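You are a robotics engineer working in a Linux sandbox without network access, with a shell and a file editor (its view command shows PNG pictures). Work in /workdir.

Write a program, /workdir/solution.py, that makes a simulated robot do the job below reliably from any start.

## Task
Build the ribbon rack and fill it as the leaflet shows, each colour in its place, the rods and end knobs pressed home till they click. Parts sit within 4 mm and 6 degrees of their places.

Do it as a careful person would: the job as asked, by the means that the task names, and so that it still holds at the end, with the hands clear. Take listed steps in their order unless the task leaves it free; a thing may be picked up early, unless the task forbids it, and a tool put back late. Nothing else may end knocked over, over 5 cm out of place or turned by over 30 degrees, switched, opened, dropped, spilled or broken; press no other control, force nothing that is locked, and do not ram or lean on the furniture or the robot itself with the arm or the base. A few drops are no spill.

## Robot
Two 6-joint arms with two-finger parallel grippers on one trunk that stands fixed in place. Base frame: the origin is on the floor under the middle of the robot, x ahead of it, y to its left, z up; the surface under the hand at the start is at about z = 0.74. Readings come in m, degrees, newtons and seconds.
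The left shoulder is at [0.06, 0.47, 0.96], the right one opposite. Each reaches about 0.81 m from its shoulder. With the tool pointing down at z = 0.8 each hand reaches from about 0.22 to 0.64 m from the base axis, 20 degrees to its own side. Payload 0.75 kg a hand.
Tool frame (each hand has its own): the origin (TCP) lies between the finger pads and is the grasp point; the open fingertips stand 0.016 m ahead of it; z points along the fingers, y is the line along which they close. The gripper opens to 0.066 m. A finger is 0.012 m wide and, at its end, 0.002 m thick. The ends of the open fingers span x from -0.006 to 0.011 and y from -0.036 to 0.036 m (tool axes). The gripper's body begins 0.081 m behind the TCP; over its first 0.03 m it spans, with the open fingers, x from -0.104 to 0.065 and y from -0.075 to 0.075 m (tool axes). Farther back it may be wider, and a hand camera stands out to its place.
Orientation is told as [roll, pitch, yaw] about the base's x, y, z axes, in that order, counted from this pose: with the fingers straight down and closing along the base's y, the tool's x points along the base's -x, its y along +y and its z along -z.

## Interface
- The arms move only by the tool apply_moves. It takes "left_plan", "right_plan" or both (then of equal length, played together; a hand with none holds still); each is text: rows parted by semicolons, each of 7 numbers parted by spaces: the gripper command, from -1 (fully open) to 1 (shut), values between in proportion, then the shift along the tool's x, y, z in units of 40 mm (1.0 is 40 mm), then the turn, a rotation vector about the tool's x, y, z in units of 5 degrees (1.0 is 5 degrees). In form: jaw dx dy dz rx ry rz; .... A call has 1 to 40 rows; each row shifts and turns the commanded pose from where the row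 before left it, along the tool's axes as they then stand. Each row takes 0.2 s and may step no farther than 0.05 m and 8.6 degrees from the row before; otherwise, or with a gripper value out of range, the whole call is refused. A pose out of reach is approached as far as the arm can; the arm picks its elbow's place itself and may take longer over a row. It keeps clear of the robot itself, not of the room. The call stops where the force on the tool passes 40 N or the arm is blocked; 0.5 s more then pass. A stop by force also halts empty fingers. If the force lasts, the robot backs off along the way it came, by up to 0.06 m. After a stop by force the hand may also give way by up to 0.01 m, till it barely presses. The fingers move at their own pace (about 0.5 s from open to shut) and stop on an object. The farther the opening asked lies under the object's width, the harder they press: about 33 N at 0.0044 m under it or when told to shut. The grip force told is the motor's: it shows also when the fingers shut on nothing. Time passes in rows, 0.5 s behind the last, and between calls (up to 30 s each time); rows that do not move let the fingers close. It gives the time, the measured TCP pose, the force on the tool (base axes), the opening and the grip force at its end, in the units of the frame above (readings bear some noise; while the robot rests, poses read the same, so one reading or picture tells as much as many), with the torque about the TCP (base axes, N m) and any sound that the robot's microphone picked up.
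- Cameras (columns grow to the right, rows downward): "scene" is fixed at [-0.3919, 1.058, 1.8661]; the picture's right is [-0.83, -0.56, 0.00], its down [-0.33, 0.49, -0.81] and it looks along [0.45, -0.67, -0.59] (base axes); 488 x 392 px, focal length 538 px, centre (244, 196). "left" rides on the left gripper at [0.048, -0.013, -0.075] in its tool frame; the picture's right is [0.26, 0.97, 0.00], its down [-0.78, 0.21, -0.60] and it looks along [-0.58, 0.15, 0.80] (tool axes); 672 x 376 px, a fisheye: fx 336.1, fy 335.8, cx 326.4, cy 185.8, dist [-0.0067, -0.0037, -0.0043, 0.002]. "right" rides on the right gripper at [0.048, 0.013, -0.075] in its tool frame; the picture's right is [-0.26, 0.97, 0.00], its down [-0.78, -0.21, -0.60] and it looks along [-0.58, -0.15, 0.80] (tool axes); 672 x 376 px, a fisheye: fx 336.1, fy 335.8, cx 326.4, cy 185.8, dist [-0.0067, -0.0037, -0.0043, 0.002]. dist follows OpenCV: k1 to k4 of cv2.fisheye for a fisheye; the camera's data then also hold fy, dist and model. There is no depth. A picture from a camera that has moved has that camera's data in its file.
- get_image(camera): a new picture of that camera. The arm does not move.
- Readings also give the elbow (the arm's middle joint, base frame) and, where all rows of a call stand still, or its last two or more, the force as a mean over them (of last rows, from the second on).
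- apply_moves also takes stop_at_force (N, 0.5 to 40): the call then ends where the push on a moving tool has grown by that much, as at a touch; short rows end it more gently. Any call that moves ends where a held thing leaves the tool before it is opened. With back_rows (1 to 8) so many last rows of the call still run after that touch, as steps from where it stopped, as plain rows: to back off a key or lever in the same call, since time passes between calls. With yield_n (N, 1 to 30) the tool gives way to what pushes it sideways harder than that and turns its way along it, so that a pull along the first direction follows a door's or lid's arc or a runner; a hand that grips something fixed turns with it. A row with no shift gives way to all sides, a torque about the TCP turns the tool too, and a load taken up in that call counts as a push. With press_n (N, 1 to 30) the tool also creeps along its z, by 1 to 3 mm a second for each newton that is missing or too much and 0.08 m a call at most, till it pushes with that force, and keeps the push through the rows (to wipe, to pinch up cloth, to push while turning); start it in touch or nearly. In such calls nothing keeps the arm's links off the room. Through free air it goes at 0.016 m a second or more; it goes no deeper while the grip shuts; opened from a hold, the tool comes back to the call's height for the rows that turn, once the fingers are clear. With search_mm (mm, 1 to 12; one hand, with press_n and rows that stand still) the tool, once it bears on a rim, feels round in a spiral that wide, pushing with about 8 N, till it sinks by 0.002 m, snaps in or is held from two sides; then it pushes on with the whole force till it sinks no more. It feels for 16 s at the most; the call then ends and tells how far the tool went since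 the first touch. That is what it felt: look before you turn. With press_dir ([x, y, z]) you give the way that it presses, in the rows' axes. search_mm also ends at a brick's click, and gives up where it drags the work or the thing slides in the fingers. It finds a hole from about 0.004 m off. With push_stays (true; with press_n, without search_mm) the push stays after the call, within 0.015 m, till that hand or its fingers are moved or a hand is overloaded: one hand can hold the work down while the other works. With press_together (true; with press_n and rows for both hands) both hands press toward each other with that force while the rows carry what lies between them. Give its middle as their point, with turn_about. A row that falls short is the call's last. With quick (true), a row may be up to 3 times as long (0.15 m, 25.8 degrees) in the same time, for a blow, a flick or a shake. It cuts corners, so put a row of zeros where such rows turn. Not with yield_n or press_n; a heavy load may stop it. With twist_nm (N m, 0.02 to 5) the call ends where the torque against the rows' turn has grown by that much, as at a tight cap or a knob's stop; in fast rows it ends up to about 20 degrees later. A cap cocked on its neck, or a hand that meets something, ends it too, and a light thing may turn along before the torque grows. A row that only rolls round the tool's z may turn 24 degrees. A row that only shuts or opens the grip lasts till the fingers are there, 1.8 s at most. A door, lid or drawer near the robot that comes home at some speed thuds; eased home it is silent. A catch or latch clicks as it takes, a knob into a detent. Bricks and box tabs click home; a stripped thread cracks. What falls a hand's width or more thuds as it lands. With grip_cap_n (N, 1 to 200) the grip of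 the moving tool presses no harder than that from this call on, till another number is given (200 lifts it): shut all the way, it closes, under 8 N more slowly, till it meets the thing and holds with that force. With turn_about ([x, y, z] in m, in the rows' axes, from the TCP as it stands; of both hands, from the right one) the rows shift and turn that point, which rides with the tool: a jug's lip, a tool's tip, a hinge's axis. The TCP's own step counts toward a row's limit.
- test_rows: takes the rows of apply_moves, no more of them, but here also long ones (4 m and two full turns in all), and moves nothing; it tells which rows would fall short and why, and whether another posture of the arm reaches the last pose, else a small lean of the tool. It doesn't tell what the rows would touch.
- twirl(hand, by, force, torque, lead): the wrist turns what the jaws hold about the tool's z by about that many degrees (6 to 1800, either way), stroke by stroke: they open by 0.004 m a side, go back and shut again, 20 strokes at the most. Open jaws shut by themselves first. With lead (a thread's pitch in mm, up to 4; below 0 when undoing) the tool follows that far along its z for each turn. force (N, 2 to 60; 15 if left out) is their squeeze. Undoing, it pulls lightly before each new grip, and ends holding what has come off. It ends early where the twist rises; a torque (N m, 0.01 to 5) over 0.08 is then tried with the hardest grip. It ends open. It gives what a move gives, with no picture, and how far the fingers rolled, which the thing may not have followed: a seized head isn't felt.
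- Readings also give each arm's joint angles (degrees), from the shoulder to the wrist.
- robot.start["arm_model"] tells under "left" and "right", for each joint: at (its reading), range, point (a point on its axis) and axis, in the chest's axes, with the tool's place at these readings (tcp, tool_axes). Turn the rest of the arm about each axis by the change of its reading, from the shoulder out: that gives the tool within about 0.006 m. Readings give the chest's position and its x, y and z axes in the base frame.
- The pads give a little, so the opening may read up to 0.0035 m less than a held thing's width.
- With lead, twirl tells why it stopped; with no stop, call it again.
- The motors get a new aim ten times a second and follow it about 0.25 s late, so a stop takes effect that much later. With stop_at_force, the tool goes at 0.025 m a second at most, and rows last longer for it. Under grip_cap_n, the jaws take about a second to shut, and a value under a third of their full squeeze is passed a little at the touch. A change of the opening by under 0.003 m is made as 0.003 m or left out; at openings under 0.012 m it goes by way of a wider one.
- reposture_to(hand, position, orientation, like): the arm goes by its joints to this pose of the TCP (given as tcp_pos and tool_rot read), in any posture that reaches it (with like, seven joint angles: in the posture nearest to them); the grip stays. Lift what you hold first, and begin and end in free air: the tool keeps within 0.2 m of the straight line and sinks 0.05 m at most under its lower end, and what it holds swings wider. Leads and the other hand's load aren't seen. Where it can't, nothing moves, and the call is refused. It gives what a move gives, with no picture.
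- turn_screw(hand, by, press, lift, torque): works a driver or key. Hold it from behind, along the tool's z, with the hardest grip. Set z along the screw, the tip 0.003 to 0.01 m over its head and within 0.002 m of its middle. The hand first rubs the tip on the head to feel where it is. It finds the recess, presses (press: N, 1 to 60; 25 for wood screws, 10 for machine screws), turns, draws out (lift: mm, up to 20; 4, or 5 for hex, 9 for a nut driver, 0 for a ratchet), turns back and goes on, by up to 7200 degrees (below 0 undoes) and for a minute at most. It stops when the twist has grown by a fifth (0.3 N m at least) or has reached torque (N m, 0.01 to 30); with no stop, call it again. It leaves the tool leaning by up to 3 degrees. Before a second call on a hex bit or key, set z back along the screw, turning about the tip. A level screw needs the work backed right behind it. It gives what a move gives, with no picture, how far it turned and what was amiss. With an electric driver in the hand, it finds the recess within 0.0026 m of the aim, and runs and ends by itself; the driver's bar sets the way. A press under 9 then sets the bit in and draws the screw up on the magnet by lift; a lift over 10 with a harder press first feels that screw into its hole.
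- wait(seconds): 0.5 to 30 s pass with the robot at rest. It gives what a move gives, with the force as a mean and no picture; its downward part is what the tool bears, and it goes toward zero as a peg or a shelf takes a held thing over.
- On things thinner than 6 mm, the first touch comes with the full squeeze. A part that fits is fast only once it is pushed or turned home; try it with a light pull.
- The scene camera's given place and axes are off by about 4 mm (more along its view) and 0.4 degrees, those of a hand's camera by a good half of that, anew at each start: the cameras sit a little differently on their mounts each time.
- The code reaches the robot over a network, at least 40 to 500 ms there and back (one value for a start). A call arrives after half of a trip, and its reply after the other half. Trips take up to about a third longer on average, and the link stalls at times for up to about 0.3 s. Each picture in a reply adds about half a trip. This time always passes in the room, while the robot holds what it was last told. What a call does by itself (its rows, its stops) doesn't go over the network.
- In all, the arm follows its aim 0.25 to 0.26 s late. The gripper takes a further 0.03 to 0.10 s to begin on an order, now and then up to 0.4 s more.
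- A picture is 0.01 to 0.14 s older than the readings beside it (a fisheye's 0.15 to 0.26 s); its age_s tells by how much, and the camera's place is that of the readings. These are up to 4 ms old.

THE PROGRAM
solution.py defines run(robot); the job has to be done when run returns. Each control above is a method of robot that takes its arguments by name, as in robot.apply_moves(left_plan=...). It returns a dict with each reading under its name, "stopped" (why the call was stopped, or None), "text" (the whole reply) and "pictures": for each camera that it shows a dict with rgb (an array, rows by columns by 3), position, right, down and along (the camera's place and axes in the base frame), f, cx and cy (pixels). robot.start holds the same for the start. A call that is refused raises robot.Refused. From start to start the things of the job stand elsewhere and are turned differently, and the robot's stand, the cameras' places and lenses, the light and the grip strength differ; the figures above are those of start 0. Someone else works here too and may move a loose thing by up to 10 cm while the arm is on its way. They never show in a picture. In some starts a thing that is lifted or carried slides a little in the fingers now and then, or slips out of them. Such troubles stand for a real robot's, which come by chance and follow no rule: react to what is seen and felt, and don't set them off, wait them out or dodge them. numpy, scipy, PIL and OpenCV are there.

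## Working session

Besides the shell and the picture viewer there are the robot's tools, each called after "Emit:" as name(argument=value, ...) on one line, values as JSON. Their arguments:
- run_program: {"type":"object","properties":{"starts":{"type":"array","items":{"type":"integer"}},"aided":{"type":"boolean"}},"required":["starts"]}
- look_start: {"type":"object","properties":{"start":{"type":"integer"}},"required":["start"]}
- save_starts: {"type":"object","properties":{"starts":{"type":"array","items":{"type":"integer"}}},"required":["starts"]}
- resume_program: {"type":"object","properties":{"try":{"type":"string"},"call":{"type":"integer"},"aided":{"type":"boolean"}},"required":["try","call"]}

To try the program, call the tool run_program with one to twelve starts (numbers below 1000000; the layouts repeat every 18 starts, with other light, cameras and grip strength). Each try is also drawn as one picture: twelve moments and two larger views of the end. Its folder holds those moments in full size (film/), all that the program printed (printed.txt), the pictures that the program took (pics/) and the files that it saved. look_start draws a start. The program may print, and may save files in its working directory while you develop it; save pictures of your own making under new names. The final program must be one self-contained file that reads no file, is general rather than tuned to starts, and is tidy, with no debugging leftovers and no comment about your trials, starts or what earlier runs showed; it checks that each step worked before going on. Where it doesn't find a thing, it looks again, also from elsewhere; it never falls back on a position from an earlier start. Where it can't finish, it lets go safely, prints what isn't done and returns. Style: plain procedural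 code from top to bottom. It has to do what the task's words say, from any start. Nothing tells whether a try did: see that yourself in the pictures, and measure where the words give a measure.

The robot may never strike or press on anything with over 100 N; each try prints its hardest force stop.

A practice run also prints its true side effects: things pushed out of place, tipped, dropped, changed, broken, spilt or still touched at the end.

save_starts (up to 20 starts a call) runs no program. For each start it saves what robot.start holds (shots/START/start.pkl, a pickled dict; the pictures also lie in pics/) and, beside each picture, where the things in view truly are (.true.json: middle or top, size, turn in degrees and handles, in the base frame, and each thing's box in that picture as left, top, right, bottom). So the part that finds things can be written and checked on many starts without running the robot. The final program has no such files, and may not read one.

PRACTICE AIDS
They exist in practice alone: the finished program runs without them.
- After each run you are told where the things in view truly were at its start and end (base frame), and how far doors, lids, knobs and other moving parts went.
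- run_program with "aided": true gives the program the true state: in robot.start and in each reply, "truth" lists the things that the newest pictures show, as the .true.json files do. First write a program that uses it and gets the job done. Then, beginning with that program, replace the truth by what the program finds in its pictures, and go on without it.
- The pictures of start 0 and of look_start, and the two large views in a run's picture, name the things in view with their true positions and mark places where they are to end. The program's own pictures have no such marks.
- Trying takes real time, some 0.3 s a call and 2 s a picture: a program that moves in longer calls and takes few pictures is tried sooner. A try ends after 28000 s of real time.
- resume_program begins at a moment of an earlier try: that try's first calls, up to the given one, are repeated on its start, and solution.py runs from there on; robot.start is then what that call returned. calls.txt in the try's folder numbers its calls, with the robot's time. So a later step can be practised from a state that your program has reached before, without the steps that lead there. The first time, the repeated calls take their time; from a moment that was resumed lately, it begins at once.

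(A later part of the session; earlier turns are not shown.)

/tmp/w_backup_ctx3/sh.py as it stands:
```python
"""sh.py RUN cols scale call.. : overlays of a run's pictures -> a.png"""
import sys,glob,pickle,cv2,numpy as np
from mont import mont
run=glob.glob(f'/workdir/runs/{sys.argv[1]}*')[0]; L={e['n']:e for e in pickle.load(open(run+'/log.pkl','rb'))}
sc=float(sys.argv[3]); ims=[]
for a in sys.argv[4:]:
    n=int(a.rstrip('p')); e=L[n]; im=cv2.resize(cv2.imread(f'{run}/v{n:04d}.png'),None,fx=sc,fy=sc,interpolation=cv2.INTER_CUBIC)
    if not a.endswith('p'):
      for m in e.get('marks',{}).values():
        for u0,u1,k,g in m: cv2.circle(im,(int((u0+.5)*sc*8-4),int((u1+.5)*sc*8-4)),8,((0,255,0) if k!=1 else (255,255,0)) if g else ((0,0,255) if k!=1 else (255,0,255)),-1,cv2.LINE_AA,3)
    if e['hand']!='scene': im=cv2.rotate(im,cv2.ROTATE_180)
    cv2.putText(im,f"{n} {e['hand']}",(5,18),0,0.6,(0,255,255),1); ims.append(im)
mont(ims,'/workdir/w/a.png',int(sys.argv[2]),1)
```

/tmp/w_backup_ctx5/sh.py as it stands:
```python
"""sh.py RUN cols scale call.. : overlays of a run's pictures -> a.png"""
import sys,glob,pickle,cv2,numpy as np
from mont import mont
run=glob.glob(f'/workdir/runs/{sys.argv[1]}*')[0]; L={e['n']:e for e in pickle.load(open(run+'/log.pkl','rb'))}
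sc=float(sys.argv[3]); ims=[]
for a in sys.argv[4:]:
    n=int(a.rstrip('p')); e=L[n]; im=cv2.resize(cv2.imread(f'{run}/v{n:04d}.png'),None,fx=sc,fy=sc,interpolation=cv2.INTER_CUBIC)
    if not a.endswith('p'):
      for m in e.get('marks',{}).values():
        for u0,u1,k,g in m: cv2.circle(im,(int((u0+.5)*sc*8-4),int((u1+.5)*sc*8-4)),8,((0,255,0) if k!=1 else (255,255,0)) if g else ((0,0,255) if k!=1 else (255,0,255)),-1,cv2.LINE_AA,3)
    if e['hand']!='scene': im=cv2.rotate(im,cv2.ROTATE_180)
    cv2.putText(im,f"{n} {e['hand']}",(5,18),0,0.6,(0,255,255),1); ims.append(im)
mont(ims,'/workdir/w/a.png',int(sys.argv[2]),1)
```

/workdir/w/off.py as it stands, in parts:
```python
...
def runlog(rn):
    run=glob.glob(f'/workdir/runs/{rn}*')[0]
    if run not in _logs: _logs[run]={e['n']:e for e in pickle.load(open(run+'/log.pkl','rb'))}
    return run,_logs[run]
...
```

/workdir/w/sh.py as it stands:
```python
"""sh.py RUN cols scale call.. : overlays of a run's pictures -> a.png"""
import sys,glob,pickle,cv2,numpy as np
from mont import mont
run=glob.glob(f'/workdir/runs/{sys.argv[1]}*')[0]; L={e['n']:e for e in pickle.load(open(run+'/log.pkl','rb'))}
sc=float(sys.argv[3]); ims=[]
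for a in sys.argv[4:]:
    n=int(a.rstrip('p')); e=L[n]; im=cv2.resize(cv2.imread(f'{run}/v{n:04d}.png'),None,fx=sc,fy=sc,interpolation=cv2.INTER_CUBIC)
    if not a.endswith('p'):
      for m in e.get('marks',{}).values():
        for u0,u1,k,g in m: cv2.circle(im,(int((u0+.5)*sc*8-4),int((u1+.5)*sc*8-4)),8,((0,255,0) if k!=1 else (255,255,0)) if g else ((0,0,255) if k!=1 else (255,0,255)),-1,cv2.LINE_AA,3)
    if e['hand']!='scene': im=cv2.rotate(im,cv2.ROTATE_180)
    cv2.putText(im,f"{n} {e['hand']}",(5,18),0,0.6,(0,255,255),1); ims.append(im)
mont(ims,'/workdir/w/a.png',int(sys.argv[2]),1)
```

```bash
cd /tmp/w_backup_ctx5; sed -n '/^# -* placing the base/,$p' p8_job.py | sed -n '/^def plan_slide/,$p' | sed -n '25,200p'; cd /workdir; for r in runs/023_start* runs/02[012]_start*; do echo "== $r"; grep -E "^base:|Given" $r/printed.txt | head -5; sed -n '/== surveyed/,/== based/p' $r/log.txt | grep -E "slide|drag|STOP" | cut -c1-170 | head -14; done 2>/dev/null | head -120
```

```text
def slot_grips():
    return [shift(SLOT_X + x, SLOT_Y, 0) @ tool_pose((0, 0, 0), yaw, lean) @ shift(-3, 0, -3.5)
            for lean in (5, 15, 25) for yaw in (90, -90) for x in (0, -19, 19)]


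def drag_to(hand, grasp, goal):
    """Draws the base a short way, leading by the force and the torque that its friction takes."""
    B, G = where("base"), on("base", hand)
    slip = to_twist(pose(G[:3, :3] @ grasp[:3, :3].T))[5]
    G = pose(rotation(Z * slip) @ grasp[:3, :3], [G[0, 3], G[1, 3], grasp[2, 3]])
    twist = to_twist(inverse(B) @ goal)
    drag = unit([twist[0], twist[1], twist[5] * DRAG_RADIUS]) * DRAG
    push_with(hand, B[:3, :2] @ drag[:2], B[:3, 3], Z * drag[2] * DRAG_RADIUS)
    hand_over("base", hand)
    try:
        drive({hand: [T @ G for T in line(B, goal, 6, 2.5)]}, rest=1, free=False, press_n=1)
    finally:
        push_with(hand)
        B = where("base")
        put("base", None, level_pose(B[0, 3], B[1, 3], heading(B)), spread([5, 5, 0.1], [0.05, 0.05, 3]))
    if not seen(look(hand, ["base"]), "base", 0.7, 40) or apart(where("base"), goal)[0] > 0.05:
        raise Trouble("the base has not followed the hand")
    log("   drag", tw(on("base", hand))[:3].round(1), "short", tw(inverse(where("base")) @ goal).round(1), "base", tw(where("base")).round(), "T", world["reply"][hand + "_wrist_torque"])


def slide_base(path):
    """Draws the base along as much of a path as one hand can follow."""
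    options = []
    for hand in HANDS:
        for number, G in enumerate(slot_grips()):
            eases = np.minimum.accumulate([ease(hand, where("base") @ G @ shift(0, 0, -15))] + [ease(hand, B @ G) for B in path])
            count = (eases > 6).sum() - 1
            options.append((count + min(eases[max(count, 0)], 20) / 5 - number / 12, count, hand, G))
    _, count, hand, G = max(options, key=lambda option: option[0])
    if count < 1:
        raise Trouble("no hand reaches the base's slot")
    make_room(OTHER[hand])
    travel({hand: raised(hand, where("base") @ G, TABLE + 0.1)}, {hand: OPEN})
    for height in (0.022, 0):
        unsettle("base", 2, 1)
        if not seen(look(hand, ["base"]), "base", 0.7, 30, [HOLLOW]):
            raise Trouble("the base is not where it was")
        move(hand, moved(where("base") @ G, Z * height), 15 if height else 6, free=height > 0)
    try:
        for last in list(range(3, count - 1, 4)) + [count - 1]:
            drag_to(hand, G, path[last])
    finally:
        reset_aim(hand, arms[hand]["aim"], 1.5)
        drive({hand: [where(hand)] + line(where(hand), raised(hand, where(hand), TABLE + 0.075), 8)}, free=False)
    for name in HOLDERS:
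        unsettle(name, 3, 1)
    look(hand, ["base"])


def place_base():
    for attempt in range(8):
        if rack_ease(where("base")) > (22 if attempt < 3 else 14) and abs(heading(where("base"))) < 30:
            return
        try:
            slide_base(plan_slide())
        except Trouble as trouble:
            print(f"base: {trouble}")
            locate("base")
    raise Trouble("the base would not come within reach")
== runs/023_start0
base: the base has not followed the hand
base: the base has not followed the hand
base: the base has not followed the hand
Given up: the knob 1 would not go in.
== runs/023_start1
base: no hand reaches the base's slot
base: no hand reaches the base's slot
base: no hand reaches the base's slot
base: no hand reaches the base's slot
base: no hand reaches the base's slot
== runs/023_start12
base: a move was stopped: stopped in row 10 (right hand): the arm was blocked (hand on something outside); the commanded pose is now the measured one
Given up: the bar would not go in.
   drag [14.5 73.4  3.4] short [16.5  1.6  0.   0.1  0.  -0.5] base [ 445.  -14.  768.   -0.    0. -172.] T [-0.17, 0.26, -0.4]
   drag [35.  72.9  9. ] short [24.4  0.5 -0.   0.1  0.  -0.2] base [ 417.  -11.  768.   -0.    0. -172.] T [-0.18, 0.27, -0.11]
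   drag [37.3 73.6 15.1] short [ 0.5  4.9 -0.   0.   0.  -7.1] base [394. -10. 768.   0.  -0. 175.] T [0.0, -0.04, 0.32]
  #30 STOP stopped in row 10 (right hand): the arm was blocked (hand on something outside); the commanded pose is now the measured one
   drag [ 3.  73.7  5.1] short [ 3.3  5.2  0.   0.   0.  -2.2] base [399. -12. 768.  -0.  -0. 146.] T [-0.07, -0.15, 1.03]
   drag [ 3.4 73.6  5.6] short [-3.4 -0.9  0.   0.   0.  -1.1] base [391. -13. 768.  -0.  -0. 125.] T [-0.04, -0.18, 1.01]
   drag [ 7.8 73.1 10.2] short [-1.   0.9  0.   0.   0.  -3.6] base [394. -14. 768.  -0.  -0. 107.] T [0.27, -0.07, 1.09]
   drag [12.5 73.2 13.6] short [ 1.  -1.4  0.   0.   0.  -1.7] base [392. -16. 768.   0.  -0.  86.] T [0.18, -0.09, 0.96]
   drag [16.4 73.1 14.4] short [ 3.4 -2.   0.   0.   0.  -0.4] base [390. -17. 768.  -0.  -0.  65.] T [0.0, 0.04, 0.9]
   drag [19.1 73.2 14.9] short [ 3.1 -1.2 -0.   0.  -0.  -0.7] base [390. -16. 768.  -0.  -0.  45.] T [-0.17, 0.35, 0.94]
   drag [-4.1 73.4 13.5] short [-6.9 -0.9  0.   0.  -0.  -4.8] base [392. -19. 768.  -0.  -0.  30.] T [0.02, 0.03, 0.91]
   drag [-3.4 73.5 14.6] short [ 1.8 -0.2  0.   0.  -0.   0.1] base [383. -30. 768.  -0.   0.   5.] T [-0.04, 0.08, 0.9]
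   drag [-1.2 73.7 14.7] short [ 1.4 -0.6 -0.   0.  -0.  -0.8] base [382. -34. 768.  -0.   0.  -9.] T [-0.05, -0.05, 1.02]
== runs/023_start2
base: a move was stopped: stopped in row 7 (left hand): the arm was blocked (hand on something outside); the commanded pose is now the measured one
base: a move was stopped: stopped in row 11 (left hand): the arm was blocked (hand on something outside); the commanded pose is now the measured one
Given up: the rod 3 would not go in.
   drag [-1.  73.9  5.2] short [-5.   2.5  0.   0.  -0.  -2.4] base [ 424.  -35.  768.    0.    0. -173.] T [-0.08, 0.06, 0.25]
   drag [11.3 73.9  7.5] short [13.2  4.2 -0.   0.   0.  -1.2] base [443. -36. 768.   0.  -0. 166.] T [0.11, 0.34, 1.1]
   drag [25.6 73.6 12.8] short [ 5.5  8.7  0.1  0.1  0.  -6.6] base [438. -32. 768.  -0.  -0. 151.] T [-0.24, -0.22, 1.04]
   drag [32.  73.2 13. ] short [ 1.4 -1.7  0.   0.   0.  -1. ] base [429. -39. 768.  -0.  -0. 126.] T [0.07, -0.05, 0.9]
   drag [36.8 73.4 14. ] short [ 2.5 -1.3  0.   0.   0.  -0.8] base [429. -40. 768.  -0.  -0. 105.] T [-0.1, -0.07, 0.87]
   drag [37.5 73.5 15.6] short [-1.9 -2.2  0.   0.   0.  -0.9] base [427. -35. 768.  -0.  -0.  86.] T [0.15, -0.11, 0.87]
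   drag [43.9 68.2 18.3] short [ 1.9 -0.8 -0.   0.   0.  -5.6] base [428. -39. 768.  -0.  -0.  70.] T [0.19, -0.02, 0.08]
   drag [51.8 61.5 18. ] short [  2.7  -1.   -0.    0.   -0.  -25.5] base [428. -39. 768.  -0.   0.  70.] T [-0.04, 0.0, 0.07]
   drag [-6.1 75.9 11. ] short [-2.9  7.3  0.   0.1 -0.  -4.4] base [428. -42. 768.  -0.  -0.  56.] T [0.04, 0.27, 1.32]
  #50 STOP stopped in row 7 (left hand): the arm was blocked (hand on something outside); the commanded pose is now the measured one
   drag [-4.4 76.4 12.1] short [-4.1  9.7  0.   0.1 -0.  -4.7] base [423. -55. 768.  -0.  -0.  33.] T [0.02, 0.25, 1.12]
  #65 STOP stopped in row 11 (left hand): the arm was blocked (hand on something outside); the commanded pose is now the measured one
   drag [-5.2 76.2 12.3] short [-7.3  6.6  0.   0.1 -0.  -5.5] base [409. -56. 768.  -0.   0.   1.] T [0.03, 0.28, 1.33]
   drag [-5.5 76.9 15.3] short [-1.7  0.7 -0.   0.1 -0.  -2. ] base [401. -48. 768.  -0.   0.  -8.] T [-0.04, 0.02, 1.17]
== runs/023_start3
base: the base has not followed the hand
base: the base has not followed the hand
Given up: the upright would not go in.
   drag [ 9.6 74.1 14.9] short [ 2.7 -1.2 -0.  -0.  -0.  -6.6] base [414. -75. 768.   0.   0.  54.] T [-0.19, 0.14, 0.28]
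   drag [16.6 76.  11.1] short [-4.6  9.3 -0.   0.1  0.  -5.5] base [415. -67. 768.  -0.  -0.  39.] T [-0.23, 0.24, 1.14]
   drag [23.  76.9 14.5] short [-0.7 10.2  0.   0.1 -0.  -5. ] base [400. -60. 768.  -0.   0.  19.] T [-0.08, 0.31, 1.67]
   drag [32.7 66.1 17.7] short [ -1.9   0.7  -0.    0.   -0.  -14.3] base [389. -39. 768.  -0.   0.   9.] T [-0.22, -0.12, 0.28]
   drag [-7.6 73.6  5.7] short [-4.1  2.5  0.   0.  -0.  -2.3] base [389. -39. 768.  -0.   0.  -8.] T [0.13, 0.38, 1.03]
== runs/023_start5
base: the base has not followed the hand
base: the base has not followed the hand
base: the base has not followed the hand
   drag [ 5.4 75.8 15.4] short [-0.9 -7.5  0.  -0.  -0.   7.9] base [391.  -8. 768.   0.   0. -66.] T [-0.21, -0.04, -0.49]
   drag [25.4 76.  16. ] short [ 0.9 -7.4  0.  -0.  -0.   9.1] base [391.  -8. 768.   0.   0. -57.] T [-0.33, -0.06, -0.38]
   drag [-5.5 77.9  2.8] short [ 0.1  4.1 -0.  -0.  -0.   1.3] base [382. -18. 768.   0.  -0. -40.] T [0.15, 0.15, -1.02]
   drag [-5.8 77.8  3.4] short [-1.3  2.5 -0.  -0.  -0.   0.9] base [379. -27. 768.   0.  -0. -20.] T [-0.05, 0.05, -0.91]
   drag [-5.9 77.8  3.3] short [-1.8  2.4 -0.  -0.  -0.   0.8] base [377. -31. 768.   0.   0. -11.] T [-0.09, -0.1, -0.71]
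== runs/020_start16
base: a move was stopped: stopped in row 5 (right hand): the force on the tool passed its limit at 40 N (the readings are from after the stop); the commanded pose is now the measured one
base: a move was stopped: stopped in row 5 (right hand): the force on the tool passed its limit at 40 N (the readings are from after the stop); the commanded pose is now the measured one
base: a move was stopped: stopped in row 4 (right hand): the force on the tool passed its limit at 40 N (the readings are from after the stop); the commanded pose is now the measured one
base: a move was stopped: stopped in row 5 (right hand): the arm was blocked (hand on something outside); the commanded pose is now the measured one
base: a move was stopped: stopped in row 4 (right hand): the force on the tool passed its limit at 40 N (the readings are from after the stop); the commanded pose is now the measured one
  #26 STOP stopped in row 5 (right hand): the force on the tool passed its limit at 40 N (the readings are from after the stop); the commanded pose is now the measured on
  #43 STOP stopped in row 5 (right hand): the force on the tool passed its limit at 40 N (the readings are from after the stop); the commanded pose is now the measured on
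  #56 STOP stopped in row 4 (right hand): the force on the tool passed its limit at 40 N (the readings are from after the stop); the commanded pose is now the measured on
  #69 STOP stopped in row 5 (right hand): the arm was blocked (hand on something outside); the commanded pose is now the measured one
  #82 STOP stopped in row 4 (right hand): the force on the tool passed its limit at 40 N (the readings are from after the stop); the commanded pose is now the measured on
  #95 STOP stopped in row 4 (right hand): the force on the tool passed its limit at 40 N (the readings are from after the stop); the commanded pose is now the measured on
  #108 STOP stopped in row 7 (right hand): the force on the tool passed its limit at 40 N (the readings are from after the stop); the commanded pose is now the measured o
  #121 STOP stopped in row 4 (right hand): the force on the tool passed its limit at 40 N (the readings are from after the stop); the commanded pose is now the measured o
== runs/020_start17
base: a move was stopped: stopped in row 7 (right hand): the force on the tool passed its limit at 44 N (the readings are from after the stop); the commanded pose is now the measured one
base: a move was stopped: stopped in row 6 (right hand): the force on the tool passed its limit at 43 N (the readings are from after the stop); the commanded pose is now the measured one
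base: a move was stopped: stopped in row 6 (right hand): the force on the tool passed its limit at 50 N (the readings are from after the stop); the commanded pose is now the measured one
base: a move was stopped: stopped in row 5 (right hand): the force on the tool passed its limit at 40 N (the readings are from after the stop); the commanded pose is now the measured one
base: a move was stopped: stopped in row 6 (right hand): the force on the tool passed its limit at 51 N (the readings are from after the stop); the commanded pose is now the measured one
  #23 STOP stopped in row 7 (right hand): the force on the tool passed its limit at 44 N (the readings are from after the stop); the commanded pose is now the measured on
  #32 STOP stopped in row 6 (right hand): the force on the tool passed its limit at 43 N (the readings are from after the stop); the commanded pose is now the measured on
  #41 STOP stopped in row 6 (right hand): the force on the tool passed its limit at 50 N (the readings are from after the stop); the commanded pose is now the measured on
  #48 STOP stopped in row 5 (right hand): the force on the tool passed its limit at 40 N (the readings are from after the stop); the commanded pose is now the measured on
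  #57 STOP stopped in row 6 (right hand): the force on the tool passed its limit at 51 N (the readings are from after the stop); the commanded pose is now the measured on
  #66 STOP stopped in row 6 (right hand): the force on the tool passed its limit at 49 N (the readings are from after the stop); the commanded pose is now the measured on
  #75 STOP stopped in row 6 (right hand): the force on the tool passed its limit at 40 N (the readings are from after the stop); the commanded pose is now the measured on
  #84 STOP stopped in row 6 (right hand): the force on the tool passed its limit at 50 N (the readings are from after the stop); the commanded pose is now the measured on
== runs/020_start2
base: a move was stopped: stopped in row 6 (right hand): the arm was blocked (hand on something outside); the commanded pose is now the measured one
base: a move was stopped: stopped in row 6 (right hand): the arm was blocked (hand on something outside); the commanded pose is now the measured one
base: a move was stopped: stopped in row 7 (right hand): the arm was blocked (hand on something outside); the commanded pose is now the measured one
base: the base has not followed the hand
base: a move was stopped: stopped in row 8 (left hand): the arm was blocked (hand on something outside); the commanded pose is now the measured one
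  #28 STOP stopped in row 6 (right hand): the arm was blocked (hand on something outside); the commanded pose is now the measured one
  #43 STOP stopped in row 6 (right hand): the arm was blocked (hand on something outside); the commanded pose is now the measured one
  #56 STOP stopped in row 7 (right hand): the arm was blocked (hand on something outside); the commanded pose is now the measured one
  #86 STOP stopped in row 8 (left hand): the arm was blocked (hand on something outside); the commanded pose is now the measured one
  #101 STOP stopped in row 9 (left hand): the arm was blocked (hand on something outside); the commanded pose is now the measured one
  #116 STOP stopped in row 7 (left hand): the arm was blocked (hand on something outside); the commanded pose is now the measured one
== runs/020_start3
base: the base has not followed the hand
base: the base has not followed the hand
base: the base has not followed the hand
base: the base has not followed the hand
base: a move was stopped: stopped in row 6 (left hand): the arm was blocked (hand on something outside); the commanded pose is now the measured one
  #88 STOP stopped in row 6 (left hand): the arm was blocked (hand on something outside); the commanded pose is now the measured one
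== runs/022_start16
base: the base has not followed the hand
   drag [36.2 71.5 11.6] short [ 4.7 -0.7  0.   0.   0.  -1.1] base [ 380. -147.  768.   -0.    0. -178.] T [-0.1, -0.03, 0.02]
   drag [36.7 73.4 14.1] short [-3.3  3.9  0.   0.   0.  -6.7] base [ 372. -142.  768.   -0.   -0.  168.] T [-0.2, -0.07, 0.85]
   drag [36.4 73.4 13.8] short [-1.1  4.   0.   0.   0.  -0.9] base [ 376. -143.  768.    0.   -0.  143.] T [-0.14, -0.22, 1.33]
   drag [36.7 73.5 14.5] short [-0.4  0.6  0.   0.   0.  -0.2] base [ 375. -146.  768.   -0.   -0.  123.] T [0.15, 0.0, 0.91]
   drag [36.9 73.6 15.3] short [-1.8  1.3  0.   0.   0.  -0.6] base [ 376. -145.  768.   -0.   -0.  103.] T [-0.02, -0.04, 0.96]
   drag [37.6 73.6 16.6] short [-1.6  0.9  0.   0.   0.  -0.8] base [ 376. -145.  768.   -0.   -0.   84.] T [0.05, -0.07, 1.05]
   drag [39.4 69.  18.5] short [ 0.3  1.6 -0.   0.  -0.  -3.7] base [ 376. -147.  768.   -0.   -0.   67.] T [0.15, -0.11, 0.06]
   drag [14.5 76.9  4.9] short [-0.7 -0.9 -0.  -0.   0.  -1. ] base [ 374. -155.  768.    0.    0.   54.] T [-0.04, 0.0, 1.03]
```

```bash
cd /workdir; python3 w/lay.py | cut -c1-200
```

```text
0 base [0.453, -0.111] yaw -13.0 slotL/R 0.66 0.60 up [0.458, 0.303] -3.0 tray [ 0.444 -0.392] 12 -3.0 bar ([0.335, 0.163, 0.766], -132.0, 0)
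1 base [0.507, -0.037] yaw -10.0 slotL/R 0.64 0.69 up [0.481, 0.385] -4.0 tray [ 0.478 -0.32 ] 12 -7.0 bar ([0.362, 0.272, 0.768], -94.0, 0)
2 base [0.438, -0.009] yaw -170.0 slotL/R 0.67 0.54 up [0.466, 0.37] 0.0 tray [ 0.445 -0.337] 12 8.0 bar ([0.314, 0.312, 0.753], 86.0, 108)
3 base [0.427, -0.083] yaw 66.0 slotL/R 0.59 0.53 up [0.451, 0.335] -1.0 tray [ 0.44  -0.403] 12 4.0 bar ([0.331, 0.253, 0.766], -55.0, 0)
4 base [0.475, -0.083] yaw -1.0 slotL/R 0.64 0.63 up [0.516, 0.37] 0.0 tray [ 0.484 -0.351] 12 -8.0 bar ([0.355, 0.213, 0.763], -75.0, 4)
5 base [0.389, -0.001] yaw -79.0 slotL/R 0.62 0.62 up [0.416, 0.42] 0.0 tray [ 0.419 -0.314] 12 3.0 bar ([0.261, 0.222, 0.763], 72.0, 3)
6 base [0.434, -0.023] yaw -13.0 slotL/R 0.59 0.66 up [0.448, 0.394] 3.0 tray [ 0.458 -0.312] 12 -2.0 bar ([0.316, 0.391, 0.763], -79.0, 3)
7 base [0.439, -0.089] yaw -2.0 slotL/R 0.63 0.60 up [0.447, 0.315] -3.0 tray [ 0.437 -0.414] 12 -1.0 bar ([0.329, 0.202, 0.768], -93.0, 0)
8 base [0.461, -0.036] yaw 17.0 slotL/R 0.58 0.64 up [0.457, 0.393] -12.0 tray [ 0.452 -0.352] 12 5.0 bar ([0.303, 0.325, 0.763], 54.0, 109)
9 base [0.471, -0.061] yaw 2.0 slotL/R 0.62 0.64 up [0.467, 0.356] -2.0 tray [ 0.457 -0.34 ] 12 5.0 bar ([0.332, 0.169, 0.76], 118.0, 0)
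10 base [0.477, -0.037] yaw 24.0 slotL/R 0.59 0.65 up [0.51, 0.387] 0.0 tray [ 0.483 -0.364] 12 -3.0 bar ([0.382, 0.332, 0.766], -95.0, 0)
11 base [0.464, -0.067] yaw -8.0 slotL/R 0.63 0.64 up [0.456, 0.379] 1.0 tray [ 0.474 -0.335] 12 0.0 bar ([0.329, 0.199, 0.763], -39.0, 4)
12 base [0.463, -0.024] yaw -172.0 slotL/R 0.70 0.54 up [0.417, 0.391] 1.0 tray [ 0.424 -0.318] 12 -1.0 bar ([0.308, 0.268, 0.768], -89.0, 0)
13 base [0.49, 0.012] yaw 24.0 slotL/R 0.56 0.69 up [0.52, 0.423] -3.0 tray [ 0.488 -0.301] 12 -2.0 bar ([0.403, 0.308, 0.768], -93.0, 0)
14 base [0.49, 0.028] yaw 6.0 slotL/R 0.57 0.72 up [0.453, 0.46] 4.0 tray [ 0.428 -0.258] 12 -2.0 bar ([0.341, 0.269, 0.764], 58.0, 5)
15 base [0.428, -0.127] yaw 1.0 slotL/R 0.65 0.57 up [0.434, 0.275] 11.0 tray [ 0.449 -0.43 ] 12 -8.0 bar ([0.33, 0.059, 0.76], 141.0, 0)
16 base [0.402, -0.153] yaw -174.0 slotL/R 0.78 0.41 up [0.405, 0.249] 3.0 tray [ 0.402 -0.456] 12 4.0 bar ([0.3, 0.123, 0.768], -87.0, 0)
17 base [0.392, -0.192] yaw -86.0 slotL/R 0.79 0.49 up [0.402, 0.241] -3.0 tray [ 0.4   -0.504] 12 -4.0 bar ([0.283, 0.128, 0.768], -93.0, 0)
```

```bash
cd /workdir/w; python3 -c "
from off import *
r,L=runlog('024_start16')
for n in (27,29): print(L[n]['kw']); print(L[n]['reply']['text'][:900])
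"; python3 sh.py 024_start16 2 1.2 26 28 35 55
```

```text
{'right_plan': '1.000000 0.083515 -0.020019 -0.022592 0.165626 0.110698 1.377970; 1.000000 -0.093532 -0.020432 0.004293 0.004587 -0.022439 0.487235; 1.000000 -0.089393 -0.016029 0.004060 -0.005693 -0.012384 0.469221; 1.000000 -0.089458 -0.016466 0.003743 -0.005455 -0.012287 0.469417; 1.000000 -0.089512 -0.016920 0.003432 -0.005232 -0.012181 0.469563; 1.000000 -0.089561 -0.017388 0.003127 -0.005020 -0.012070 0.469664; 1.000000 -0.089613 -0.017870 0.002824 -0.004813 -0.011958 0.469730; 1.000000 -0.089671 -0.018364 0.002523 -0.004610 -0.011847 0.469765; 1.000000 -0.089740 -0.018869 0.002223 -0.004406 -0.011743 0.469775; 1.000000 -0.089824 -0.019382 0.001921 -0.004202 -0.011646 0.469763; 1.000000 -0.089927 -0.019903 0.001619 -0.003995 -0.011559 0.469732; 1.000000 0.000000 0.000000 0.000000 0.000000 0.000000 0.000000'}
clock: 54.2
left_tcp_pos: [0.3028, 0.3599, 1.0305]
left_tool_rot: [-0.6, -8.2, -18.5]
left_wrist_force: [1.1, -1.7, 0.0]
left_wrist_torque: [0.04, -0.03, 0.0]
left_finger_gap: 0.0659
left_grip_force: 0.0
left_joint angles: [24.6, -22.6, 0.0, 118.6, -0.3, 75.8, 6.0]
left_elbow: [0.0052, 0.4951, 1.2601]
right_tcp_pos: [0.3164, -0.2304, 0.7621]
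right_tool_rot: [1.1, -2.1, 152.3]
right_wrist_force: [2.6, 3.3, -5.2]
right_wrist_torque: [-0.02, 0.04, 0.59]
right_finger_gap: 0.0289
right_grip_force: 33.2
right_joint angles: [42.2, 25.3, 0.0, 119.1, 2.5, 37.4, -112.2]
right_elbow: [0.1951, -0.3479, 1.2059]
right joints allow a turn about the tool's z of: [280.0, -60.0]
chest position: [0.0002, -0.0001, 0.9601]
chest axes: [[1.0, 0.0, 0.0], [0.0, 1.0, 0.0], [0.0, 0.0, 1.0]]
{'right_plan': '-0.006061 -0.003862 0.017508 0.129205 -0.160719 -0.022507 -0.590095; -0.006061 0.000000 0.000000 0.000000 0.000000 0.000000 0.000000; -0.006061 0.000000 0.000000 0.000000 0.000000 0.000000 0.000000; -0.006061 0.000000 0.000000 0.000000 0.000000 0.000000 0.000000'}
clock: 56.5
left_tcp_pos: [0.3027, 0.36, 1.0306]
left_tool_rot: [-0.6, -8.2, -18.5]
left_wrist_force: [-0.6, 0.5, -0.6]
left_wrist_torque: [-0.05, 0.01, 0.02]
left_finger_gap: 0.0659
left_grip_force: 0.0
left_joint angles: [24.6, -22.6, 0.0, 118.6, -0.3, 75.8, 6.0]
left_elbow: [0.0052, 0.4951, 1.2601]
right_tcp_pos: [0.3151, -0.2298, 0.7626]
right_tool_rot: [1.1, -2.2, 151.5]
right_wrist_force: [-0.4, 0.7, 0.4]
right_wrist_torque: [-0.08, 0.07, -0.03]
right_finger_gap: 0.0373
right_grip_force: 0.0
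right_joint angles: [42.3, 25.2, 0.0, 119.2, 2.8, 37.3, -111.5]
right_elbow: [0.1939, -0.3481, 1.206]
right joints allow a turn about the tool's z of: [280.0, -60.0]
chest position: [0.0002, -0.0001, 0.9601]
chest axes: [[1.0, 0.0, 0.0], [0.0, 1.0, 0.0], [0.0, 0.0, 1.0]]
stops so far: 1, the hardest at 40 N
stopped in row 1 (right hand): the force on the tool passed its limit at 40 N (the readi
```

View /workdir/w/a.png

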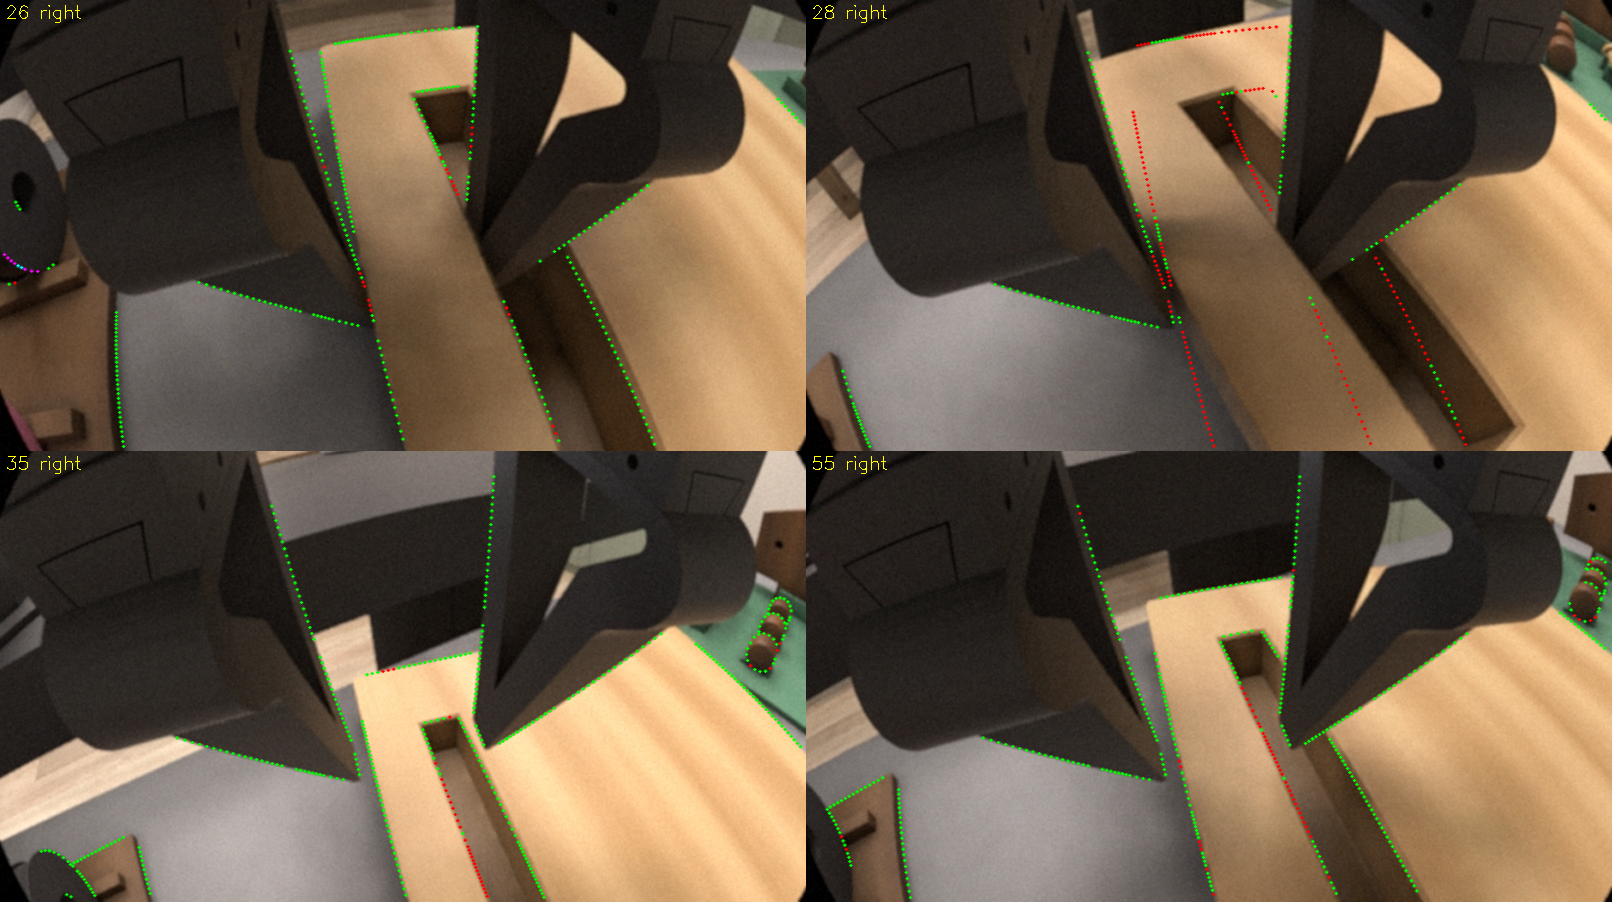

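```bash
cd /workdir/w; python3 -c "
from off import *
r,L=runlog('024_start2')
for n in (41,42,44): print(L[n]['kw']); print('\n'.join(l for l in L[n]['reply']['text'].split('\n') if not l.startswith(('left','chest'))))
r,L=runlog('024_start16')
print(L[29]['reply']['text'][-400:])
"; python3 sh.py 024_start2 2 1.0 30 36 40 43
```

```text
{'right_plan': '-0.006061 0.061949 0.029888 -0.195415 -0.224223 -0.102244 -1.044542; -0.006061 0.000000 0.000000 0.000000 0.000000 0.000000 0.000000; -0.006061 0.000000 0.000000 0.000000 0.000000 0.000000 0.000000; -0.006061 0.000000 0.000000 0.000000 0.000000 0.000000 0.000000'}
clock: 71.4
right_tcp_pos: [0.4112, 0.0639, 0.7722]
right_tool_rot: [5.1, -16.4, -1.4]
right_wrist_force: [9.8, 16.0, 0.0]
right_mean force: [9.67, 15.1, 0.07]
right_wrist_torque: [-0.1, 0.06, 0.1]
right_finger_gap: 0.0343
right_grip_force: 7.9
right_joint angles: [60.3, 67.9, 0.0, 32.6, -12.8, 67.5, 64.6]
right_elbow: [0.2089, -0.209, 1.0182]
right joints allow a turn about the tool's z of: [110.0, -240.0]
{'right_plan': '-0.006061 -0.035704 0.073123 -0.512093 -0.328789 -0.122499 -0.459608; -0.006061 -0.010933 -0.001413 -0.185226 0.001166 0.002008 0.000215; -0.006061 -0.011123 -0.001464 -0.185240 0.001309 0.001591 0.001179; -0.006061 -0.011297 -0.001508 -0.185252 0.001433 0.001229 0.002040; -0.006061 -0.011457 -0.001548 -0.185261 0.001542 0.000914 0.002820; -0.006061 -0.011607 -0.001583 -0.185270 0.001641 0.000640 0.003537; -0.006061 0.000000 0.000000 0.000000 0.000000 0.000000 0.000000; -0.006061 0.000000 0.000000 0.000000 0.000000 0.000000 0.000000'}
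clock: 73.6
right_tcp_pos: [0.392, 0.0498, 0.7738]
right_tool_rot: [1.8, -14.9, 2.4]
right_wrist_force: [15.8, 28.4, -11.8]
right_mean force: [16.68, 28.32, -11.0]
right_wrist_torque: [0.26, -0.12, 0.2]
right_finger_gap: 0.0345
right_grip_force: 8.2
right_joint angles: [61.2, 62.7, 0.0, 42.3, -12.9, 66.2, 62.9]
right_elbow: [0.2021, -0.2122, 1.044]
right joints allow a turn about the tool's z of: [110.0, -230.0]
{'right_plan': '-0.006061 -0.129250 -0.045318 -0.478382 0.022565 -0.092292 -0.071821; -0.006061 -0.031974 -0.006828 -0.435921 -0.003973 0.016495 -0.020515; -0.006061 -0.593107 -0.682214 -0.704543 0.074441 0.063684 -0.242309; -0.006061 -0.415796 -0.720431 -0.697220 0.061310 0.057665 -0.294863; -0.006061 -0.284611 -0.782290 -0.668968 0.059855 0.053038 -0.296180; -0.006061 -0.148415 -0.823693 -0.632895 0.056173 0.051997 -0.297280; -0.006061 -0.010574 -0.844004 -0.589465 0.051297 0.052302 -0.298246; -0.006061 0.125395 -0.843337 -0.539169 0.045784 0.052785 -0.299132; -0.006061 0.256013 -0.822486 -0.482557 0.039945 0.052875 -0.299967; -0.006061 0.377993 -0.782854 -0.420245 0.033983 0.052286 -0.300769; -0.006061 0.488351 -0.726387 -0.352908 0.028063 0.050867 -0.301548; -0.006061 0.584502 -0.655499 -0.281279 0.022336 0.048541 -0.302317; -0.006061 0.664326 -0.572991 -0.206141 0.016948 0.045273 -0.303085; -0.006061 0.726228 -0.481962 -0.128318 0.012047 0.041050 -0.303865; -0.006061 0.769176 -0.385714 -0.048674 0.007778 0.035877 -0.304667; -0.006061 0.000000 0.000000 0.000000 0.000000 0.000000 0.000000; -0.006061 0.000000 0.000000 0.000000 0.000000 0.000000 0.000000'}
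clock: 76.3
right_tcp_pos: [0.3883, 0.0456, 0.7728]
right_tool_rot: [0.4, -14.3, 3.2]
right_wrist_force: [0.3, 2.5, 3.4]
right_wrist_torque: [-0.15, 0.17, 0.12]
right_finger_gap: 0.0343
right_grip_force: 8.3
right_joint angles: [61.4, 62.4, 0.0, 43.0, -12.9, 67.1, 62.3]
right_elbow: [0.2012, -0.212, 1.0461]
right joints allow a turn about the tool's z of: [110.0, -230.0]
stops so far: 1, the hardest at 40 N
stopped in row 3 (right hand): the force on the tool passed its limit at 40 N (the readings are from after the stop); the commanded pose is now the measured one
_elbow: [0.1939, -0.3481, 1.206]
right joints allow a turn about the tool's z of: [280.0, -60.0]
chest position: [0.0002, -0.0001, 0.9601]
chest axes: [[1.0, 0.0, 0.0], [0.0, 1.0, 0.0], [0.0, 0.0, 1.0]]
stops so far: 1, the hardest at 40 N
stopped in row 1 (right hand): the force on the tool passed its limit at 40 N (the readings are from after the stop); the commanded pose is now the measured one
```

View /workdir/w/a.png

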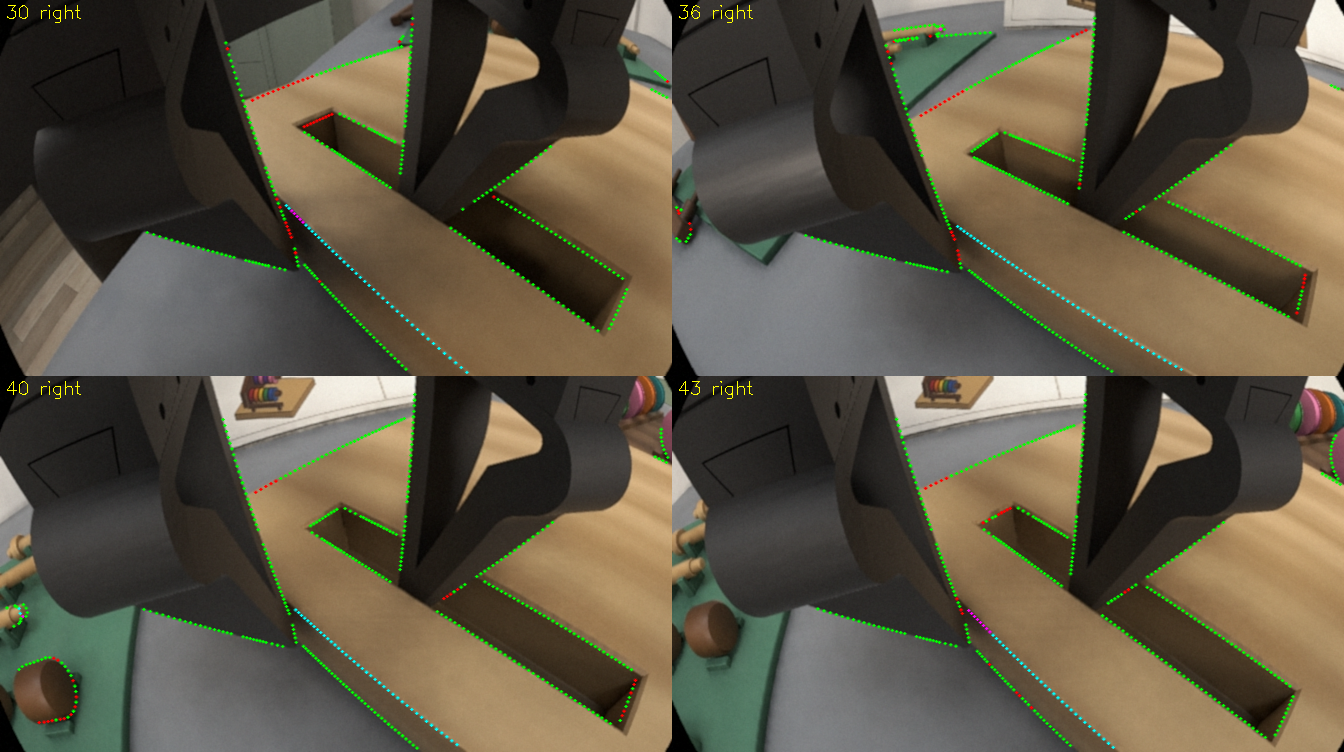

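```bash
cd /workdir; grep -l "search_mm" w/*.py runs/*/solution.py 2>/dev/null; ls runs; ls w | tr '\n' ' '; grep -h "search_mm" runs/*/calls.txt 2>/dev/null | head -5 | cut -c1-300
```

```text
002_start1
003_start0
004_start7
005_start13
005_start17
005_start2
005_start4
005_start6
005_start7
006_start7
007_start7
008_start7
009_start7
010_start4
010_start7
011_start7
012_start7
013_start7
014_start7
015_start7
016_start7
017_start7
018_start7
019_start7
020_start16
020_start17
020_start2
020_start3
022_start16
022_start17
022_start2
022_start3
023_start0
023_start1
023_start12
023_start2
023_start3
023_start5
024_start1
024_start16
024_start17
024_start2
a.png b.png ba.py ba7.pkl build.py c.png crop.py dev.py e2.py e3.py ed.py fing.py full.py geo.py harness.py j.py j2.py k.py k2.py k3.py kin.py lay.py mont.py mounts.pkl off.py ov.py p1_geom.py p2_shapes.py p3_filter.py p4_find.py p5_move.py p6_plan.py p7_grasp.py p8_job.py p9_main.py plot.py sh.py show.py t1.py t10.py t11.py t12.py t13.py t14.py t15.py t16.py t17.py t2.py t3.py t4.py t5.py t6.py t7.py t8.py t9.py vis0.py x1.py x10.py x11.py x12.py x2.py x3.py x4.py x5.py x6.py x7.py x8.py x9.py z.py 
```

```bash
cd /workdir; for s in 0 2 5 12; do echo "== $s"; grep -E "entered (rod|knob)|push|placed (rod|knob)|TROUBLE" runs/023_start$s/log.txt | cut -c1-130 | head -42; done
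```

```text
== 0
   entered rod 1 7.4 [ 0.5 -4.  -0.5  0.1 -0.1 -0.1]
   push 6 short 1.1
   push 10 short 0.4
   push 14 short -0.0
   placed rod 1 84/0.92 [ 0.1  0.1  0.4 -0.1 -0.   0.1] base [438.1 -99.  768.    0.   -0.   -8.9]
   entered rod 2 6.6 [ 0.1 -4.8 -0.9 -0.5 -0.  -0.2]
   push 6 short 2.2
   push 10 short 1.8
   push 14 short -0.4
   placed rod 2 84/0.92 [-0.  -0.1  0.4 -0.   0.   0.1] base [438.8 -98.8 768.    0.    0.   -9. ]
   entered rod 3 0.0 [  5.6 -11.4  -6.5  -0.9   0.2  -0.1]
   entered rod 3 0.2 [  3.3 -11.2  -7.4  -0.8   0.3  -0.1]
   entered rod 3 0.4 [  2.9 -11.   -3.9  -1.1   0.1  -0.2]
   entered rod 3 0.9 [  4.6 -10.5  -3.6  -0.8   0.    0. ]
   entered rod 3 1.7 [ 2.5 -9.7 -5.6 -0.6  0.1 -0.1]
   entered rod 3 7.6 [-0.2 -3.8  0.6  0.9 -0.3 -0.3]
   push 6 short 0.8
   push 10 short 0.1
   placed rod 3 84/0.86 [ 0.1 -0.1  0.  -0.1 -0.   0.3] base [439.9 -98.8 768.    0.    0.   -8.4]
   entered knob 1 2.4 [ 0.6 -7.6 -1.9 -0.3 -0.1 -0.2]
   entered knob 1 2.7 [ 0.6 -7.3 -2.8 -0.5  0.2 -0.2]
   entered knob 1 2.3 [ 1.  -7.7 -1.2 -0.4  0.1 -0. ]
   entered knob 1 4.2 [-0.1 -5.8 -4.7 -7.3 -0.1  2.3]
   push 6 short 1.2
   push 10 short 1.1
   push 14 short 0.5
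   push 18 short -0.2
   push 22 short -1.0
   push 26 short -1.5
   push 30 short -2.1
TROUBLE knob 1 the knob 1 has not clicked
   entered knob 1 3.6 [ 1.1 -6.4 -2.1 -0.7  0.2  0. ]
   entered knob 1 3.9 [ 0.1 -6.1 -1.9 -0.6  0.3 -0.2]
   entered knob 1 5.4 [-0.5 -4.6  0.3 -0.7  0.3  0.1]
   push 6 short 1.0
   push 10 short 0.7
   push 14 short 0.5
   push 18 short -1.3
   push 22 short -1.3
   push 26 short -1.3
   push 30 short -1.5
TROUBLE knob 1 the knob 1 has not clicked
== 2
   entered rod 1 0.9 [  0.3 -10.5  -6.6  -1.1   0.2   0.3]
   entered rod 1 8.3 [ 0.6 -3.1 -1.1 -0.4  0.1  0.1]
   push 6 short 1.4
   placed rod 1 82/0.90 [ 0.1  0.1  0.3 -0.3  0.  -0. ] base [394.6 -43.2 768.   -0.   -0.   -9.1]
   entered rod 2 7.0 [-0.  -4.4  0.4  0.5  0.6 -0.2]
   push 6 short 2.6
   push 10 short 2.1
   push 14 short 0.2
   placed rod 2 78/0.90 [-0.  -0.1  0.5  0.1  0.  -0.1] base [395.7 -43.1 768.1  -0.   -0.   -9.1]
   entered rod 3 1.8 [ 1.2 -9.6 -3.5  0.1 -0.  -0.3]
   entered rod 3 -0.0 [  3.5 -11.4  -8.   -1.2   0.1   0.2]
   entered rod 3 2.1 [ 2.2 -9.3 -3.  -0.9  0.2  0.4]
   entered rod 3 3.4 [ 3.1 -8.  -2.8 -0.6 -0.2  0.3]
   entered rod 3 3.3 [ 3.1 -8.1 -4.6  2.1  0.   0.2]
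   entered rod 3 2.9 [ 1.4 -8.5 -1.1  1.5 -0.1 -0.4]
TROUBLE rod 3 the rod 3 catches at its place
   entered rod 3 2.2 [ 4.  -9.2 -4.3 -1.   0.2 -0.5]
   entered rod 3 3.3 [ 3.5 -8.1 -3.9 -0.6  0.2 -0.3]
   entered rod 3 3.7 [ 3.6 -7.7 -2.1  0.8  0.2  0. ]
   entered rod 3 6.7 [ 1.6 -4.7 -1.2  0.4 -0.1  0. ]
   push 6 short 2.5
   push 10 short -4.6
   push 14 short -5.6
   push 18 short -5.7
   push 22 short -5.9
   push 26 short -5.9
   push 30 short -6.0
TROUBLE rod 3 the rod 3 has not clicked
   entered rod 3 6.9 [ 3.  -4.5 -1.8 -1.9 -0.4 -2.2]
   push 6 short -7.6
   push 10 short -10.7
   push 14 short -14.5
   push 18 short -18.2
   push 22 short -18.3
   push 26 short -18.4
   push 30 short -18.0
TROUBLE rod 3 the rod 3 has not clicked
   entered rod 3 8.2 [ 1.2 -3.2 -1.  -0.3 -0.3 -0.1]
   push 6 short -4.9
   push 10 short -7.2
   push 14 short -11.4
   push 18 short -15.3
== 5
   entered rod 1 1.5 [-0.  -9.9 -6.1 -1.  -0.1  0.8]
   entered rod 1 -0.2 [ -2.4 -11.6  -8.4  -0.9  -0.1   1. ]
   entered rod 1 0.3 [ -2.2 -11.1  -6.2  -1.2  -0.1   1.2]
   entered rod 1 8.1 [ 0.6 -3.3 -1.  -0.9  0.2  0.2]
   push 6 short 0.3
   push 10 short -0.1
   placed rod 1 106/0.97 [ 0.4  0.1  0.3 -0.4  0.  -0. ] base [375.6 -27.8 768.    0.   -0.  -11.2]
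   entered rod 2 5.6 [ 0.6 -5.8 -0.4  0.4  0.   0.3]
   push 6 short 1.7
   push 10 short 1.2
   push 14 short 0.9
   push 18 short -0.9
   push 22 short -1.8
   push 26 short -2.9
   push 30 short -5.1
TROUBLE rod 2 the rod 2 has not clicked
   entered rod 2 5.0 [ 0.6 -6.4 -0.   1.5  0.3 -0.1]
   push 6 short 2.8
   push 10 short 2.5
   push 14 short 2.1
   push 18 short 0.1
   push 22 short -1.0
   push 26 short -3.0
   placed rod 2 77/0.90 [ 0.2  0.   0.4 -0.3  0.   0.1] base [375.1 -28.5 768.    0.   -0.  -11.1]
   entered rod 3 6.6 [ 0.3 -4.8  0.7  0.3  0.3 -0.1]
   push 6 short 2.7
   push 10 short 1.4
   placed rod 3 75/0.94 [ 0.1 -0.1  0.5  0.2 -0.  -0.1] base [374.5 -28.7 768.    0.   -0.  -11. ]
   entered knob 1 2.8 [ 0.1 -7.2 -1.8 -0.3  0.1  0.4]
   entered knob 1 2.0 [ 0.2 -8.  -2.4 -0.5 -0.1  0.5]
   entered knob 1 5.8 [ 0.5 -4.2  0.5 -0.3  0.1 -0.2]
   push 6 short 2.7
   push 10 short 1.9
   placed knob 1 40/0.98 [-0.3 -0.1 -0.  -0.  -0.  -0. ] base [375.5 -24.7 768.    0.   -0.1 -12. ]
   entered knob 2 -0.4 [  0.2 -10.4  -2.7  11.6   0.   -4.6]
   entered knob 2 3.1 [ 0.6 -6.9 -0.4  0.2 -0.   0.2]
   entered knob 2 3.4 [ 0.6 -6.6 -0.3  0.2  0.   0.2]
   entered knob 2 4.2 [ 0.7 -5.8 -0.4  0.   0.   0.5]
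   push 6 short 4.3
   push 10 short 1.1
   placed knob 2 41/0.99 [-0.  -0.3 -0.4 -0.  -0.   0. ] base [377.  -23.3 768.    0.   -0.1 -12.1]
   entered knob 3 2.7 [ 2.6 -7.3 -0.  -0.3 -0.2  0. ]
== 12
   entered rod 1 -0.3 [  0.7 -11.7  -7.7  -0.8  -0.1   0.5]
   entered rod 1 -0.1 [ -1.5 -11.5  -9.   -0.9  -0.    0.9]
   entered rod 1 7.9 [ 0.  -3.5 -1.2 -0.9  0.3 -0.5]
   push 6 short 0.0
   placed rod 1 98/0.87 [ 0.   0.   0.1 -0.2  0.  -0.2] base [375.8 -29.7 768.   -0.   -0.  -10. ]
   entered rod 2 6.5 [-0.  -4.9  0.4  0.7  0.5 -0.6]
   push 6 short 1.4
   placed rod 2 81/0.88 [-0.1 -0.2  0.2 -0.   0.   0. ] base [376.9 -29.9 768.   -0.   -0.   -9.9]
   entered rod 3 4.7 [ 0.2 -6.7  0.6  1.6  0.4 -0.1]
   push 6 short 3.2
   push 10 short 2.2
   placed rod 3 76/0.92 [ 0.1 -0.1  0.5  0.2  0.  -0. ] base [377.  -30.3 768.   -0.1  -0.  -10.3]
TROUBLE spool 6 the spool 6 does not line up with its place
   entered knob 1 2.2 [-2.  -7.8 -3.  -0.4  0.4  0.5]
   entered knob 1 0.3 [ 1.4 -9.7 -1.8 -1.  -0.1  0.5]
   entered knob 1 4.2 [ 0.5 -5.8  0.  -0.3  0.5 -0.5]
   push 6 short 2.1
   placed knob 1 42/1.00 [-0.3 -0.2  0.  -0.  -0.  -0. ] base [376.  -29.  768.1  -0.    0.   -9.9]
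   entered knob 2 3.3 [ 1.7 -6.7 -0.3 -0.4  0.1  0.2]
   entered knob 2 7.1 [ 0.6 -2.9  0.1  0.7  0.1  0.1]
   push 6 short 2.9
   push 10 short 2.1
   push 14 short 1.3
   placed knob 2 37/0.99 [ 0.   0.1  0.1 -0.  -0.  -0. ] base [377.9 -28.6 768.1  -0.    0.  -10. ]
TROUBLE knob 3 the knob 3 is not between the fingers
TROUBLE knob 3 the knob 3 is not between the fingers
   entered knob 3 3.8 [ 1.7 -6.2  1.4 -0.4 -0.2  0.2]
   entered knob 3 1.2 [ 0.3 -8.8 -0.4  2.8 -0.1  0. ]
   entered knob 3 7.7 [-0.2 -2.3  0.8 -0.4  0.  -0.3]
   push 6 short 1.6
   push 10 short 1.6
   push 14 short 0.7
   placed knob 3 34/0.94 [-0.1  0.1  0.4 -0.  -0.  -0.1] base [377.2 -28.6 768.1  -0.    0.  -10. ]
TROUBLE bar the rack is not where it was
TROUBLE bar the rack is not where it was
TROUBLE bar the rack is not where it was
TROUBLE bar the rack is not where it was
TROUBLE bar the rack is not where it was
TROUBLE bar the rack is not where it was
```

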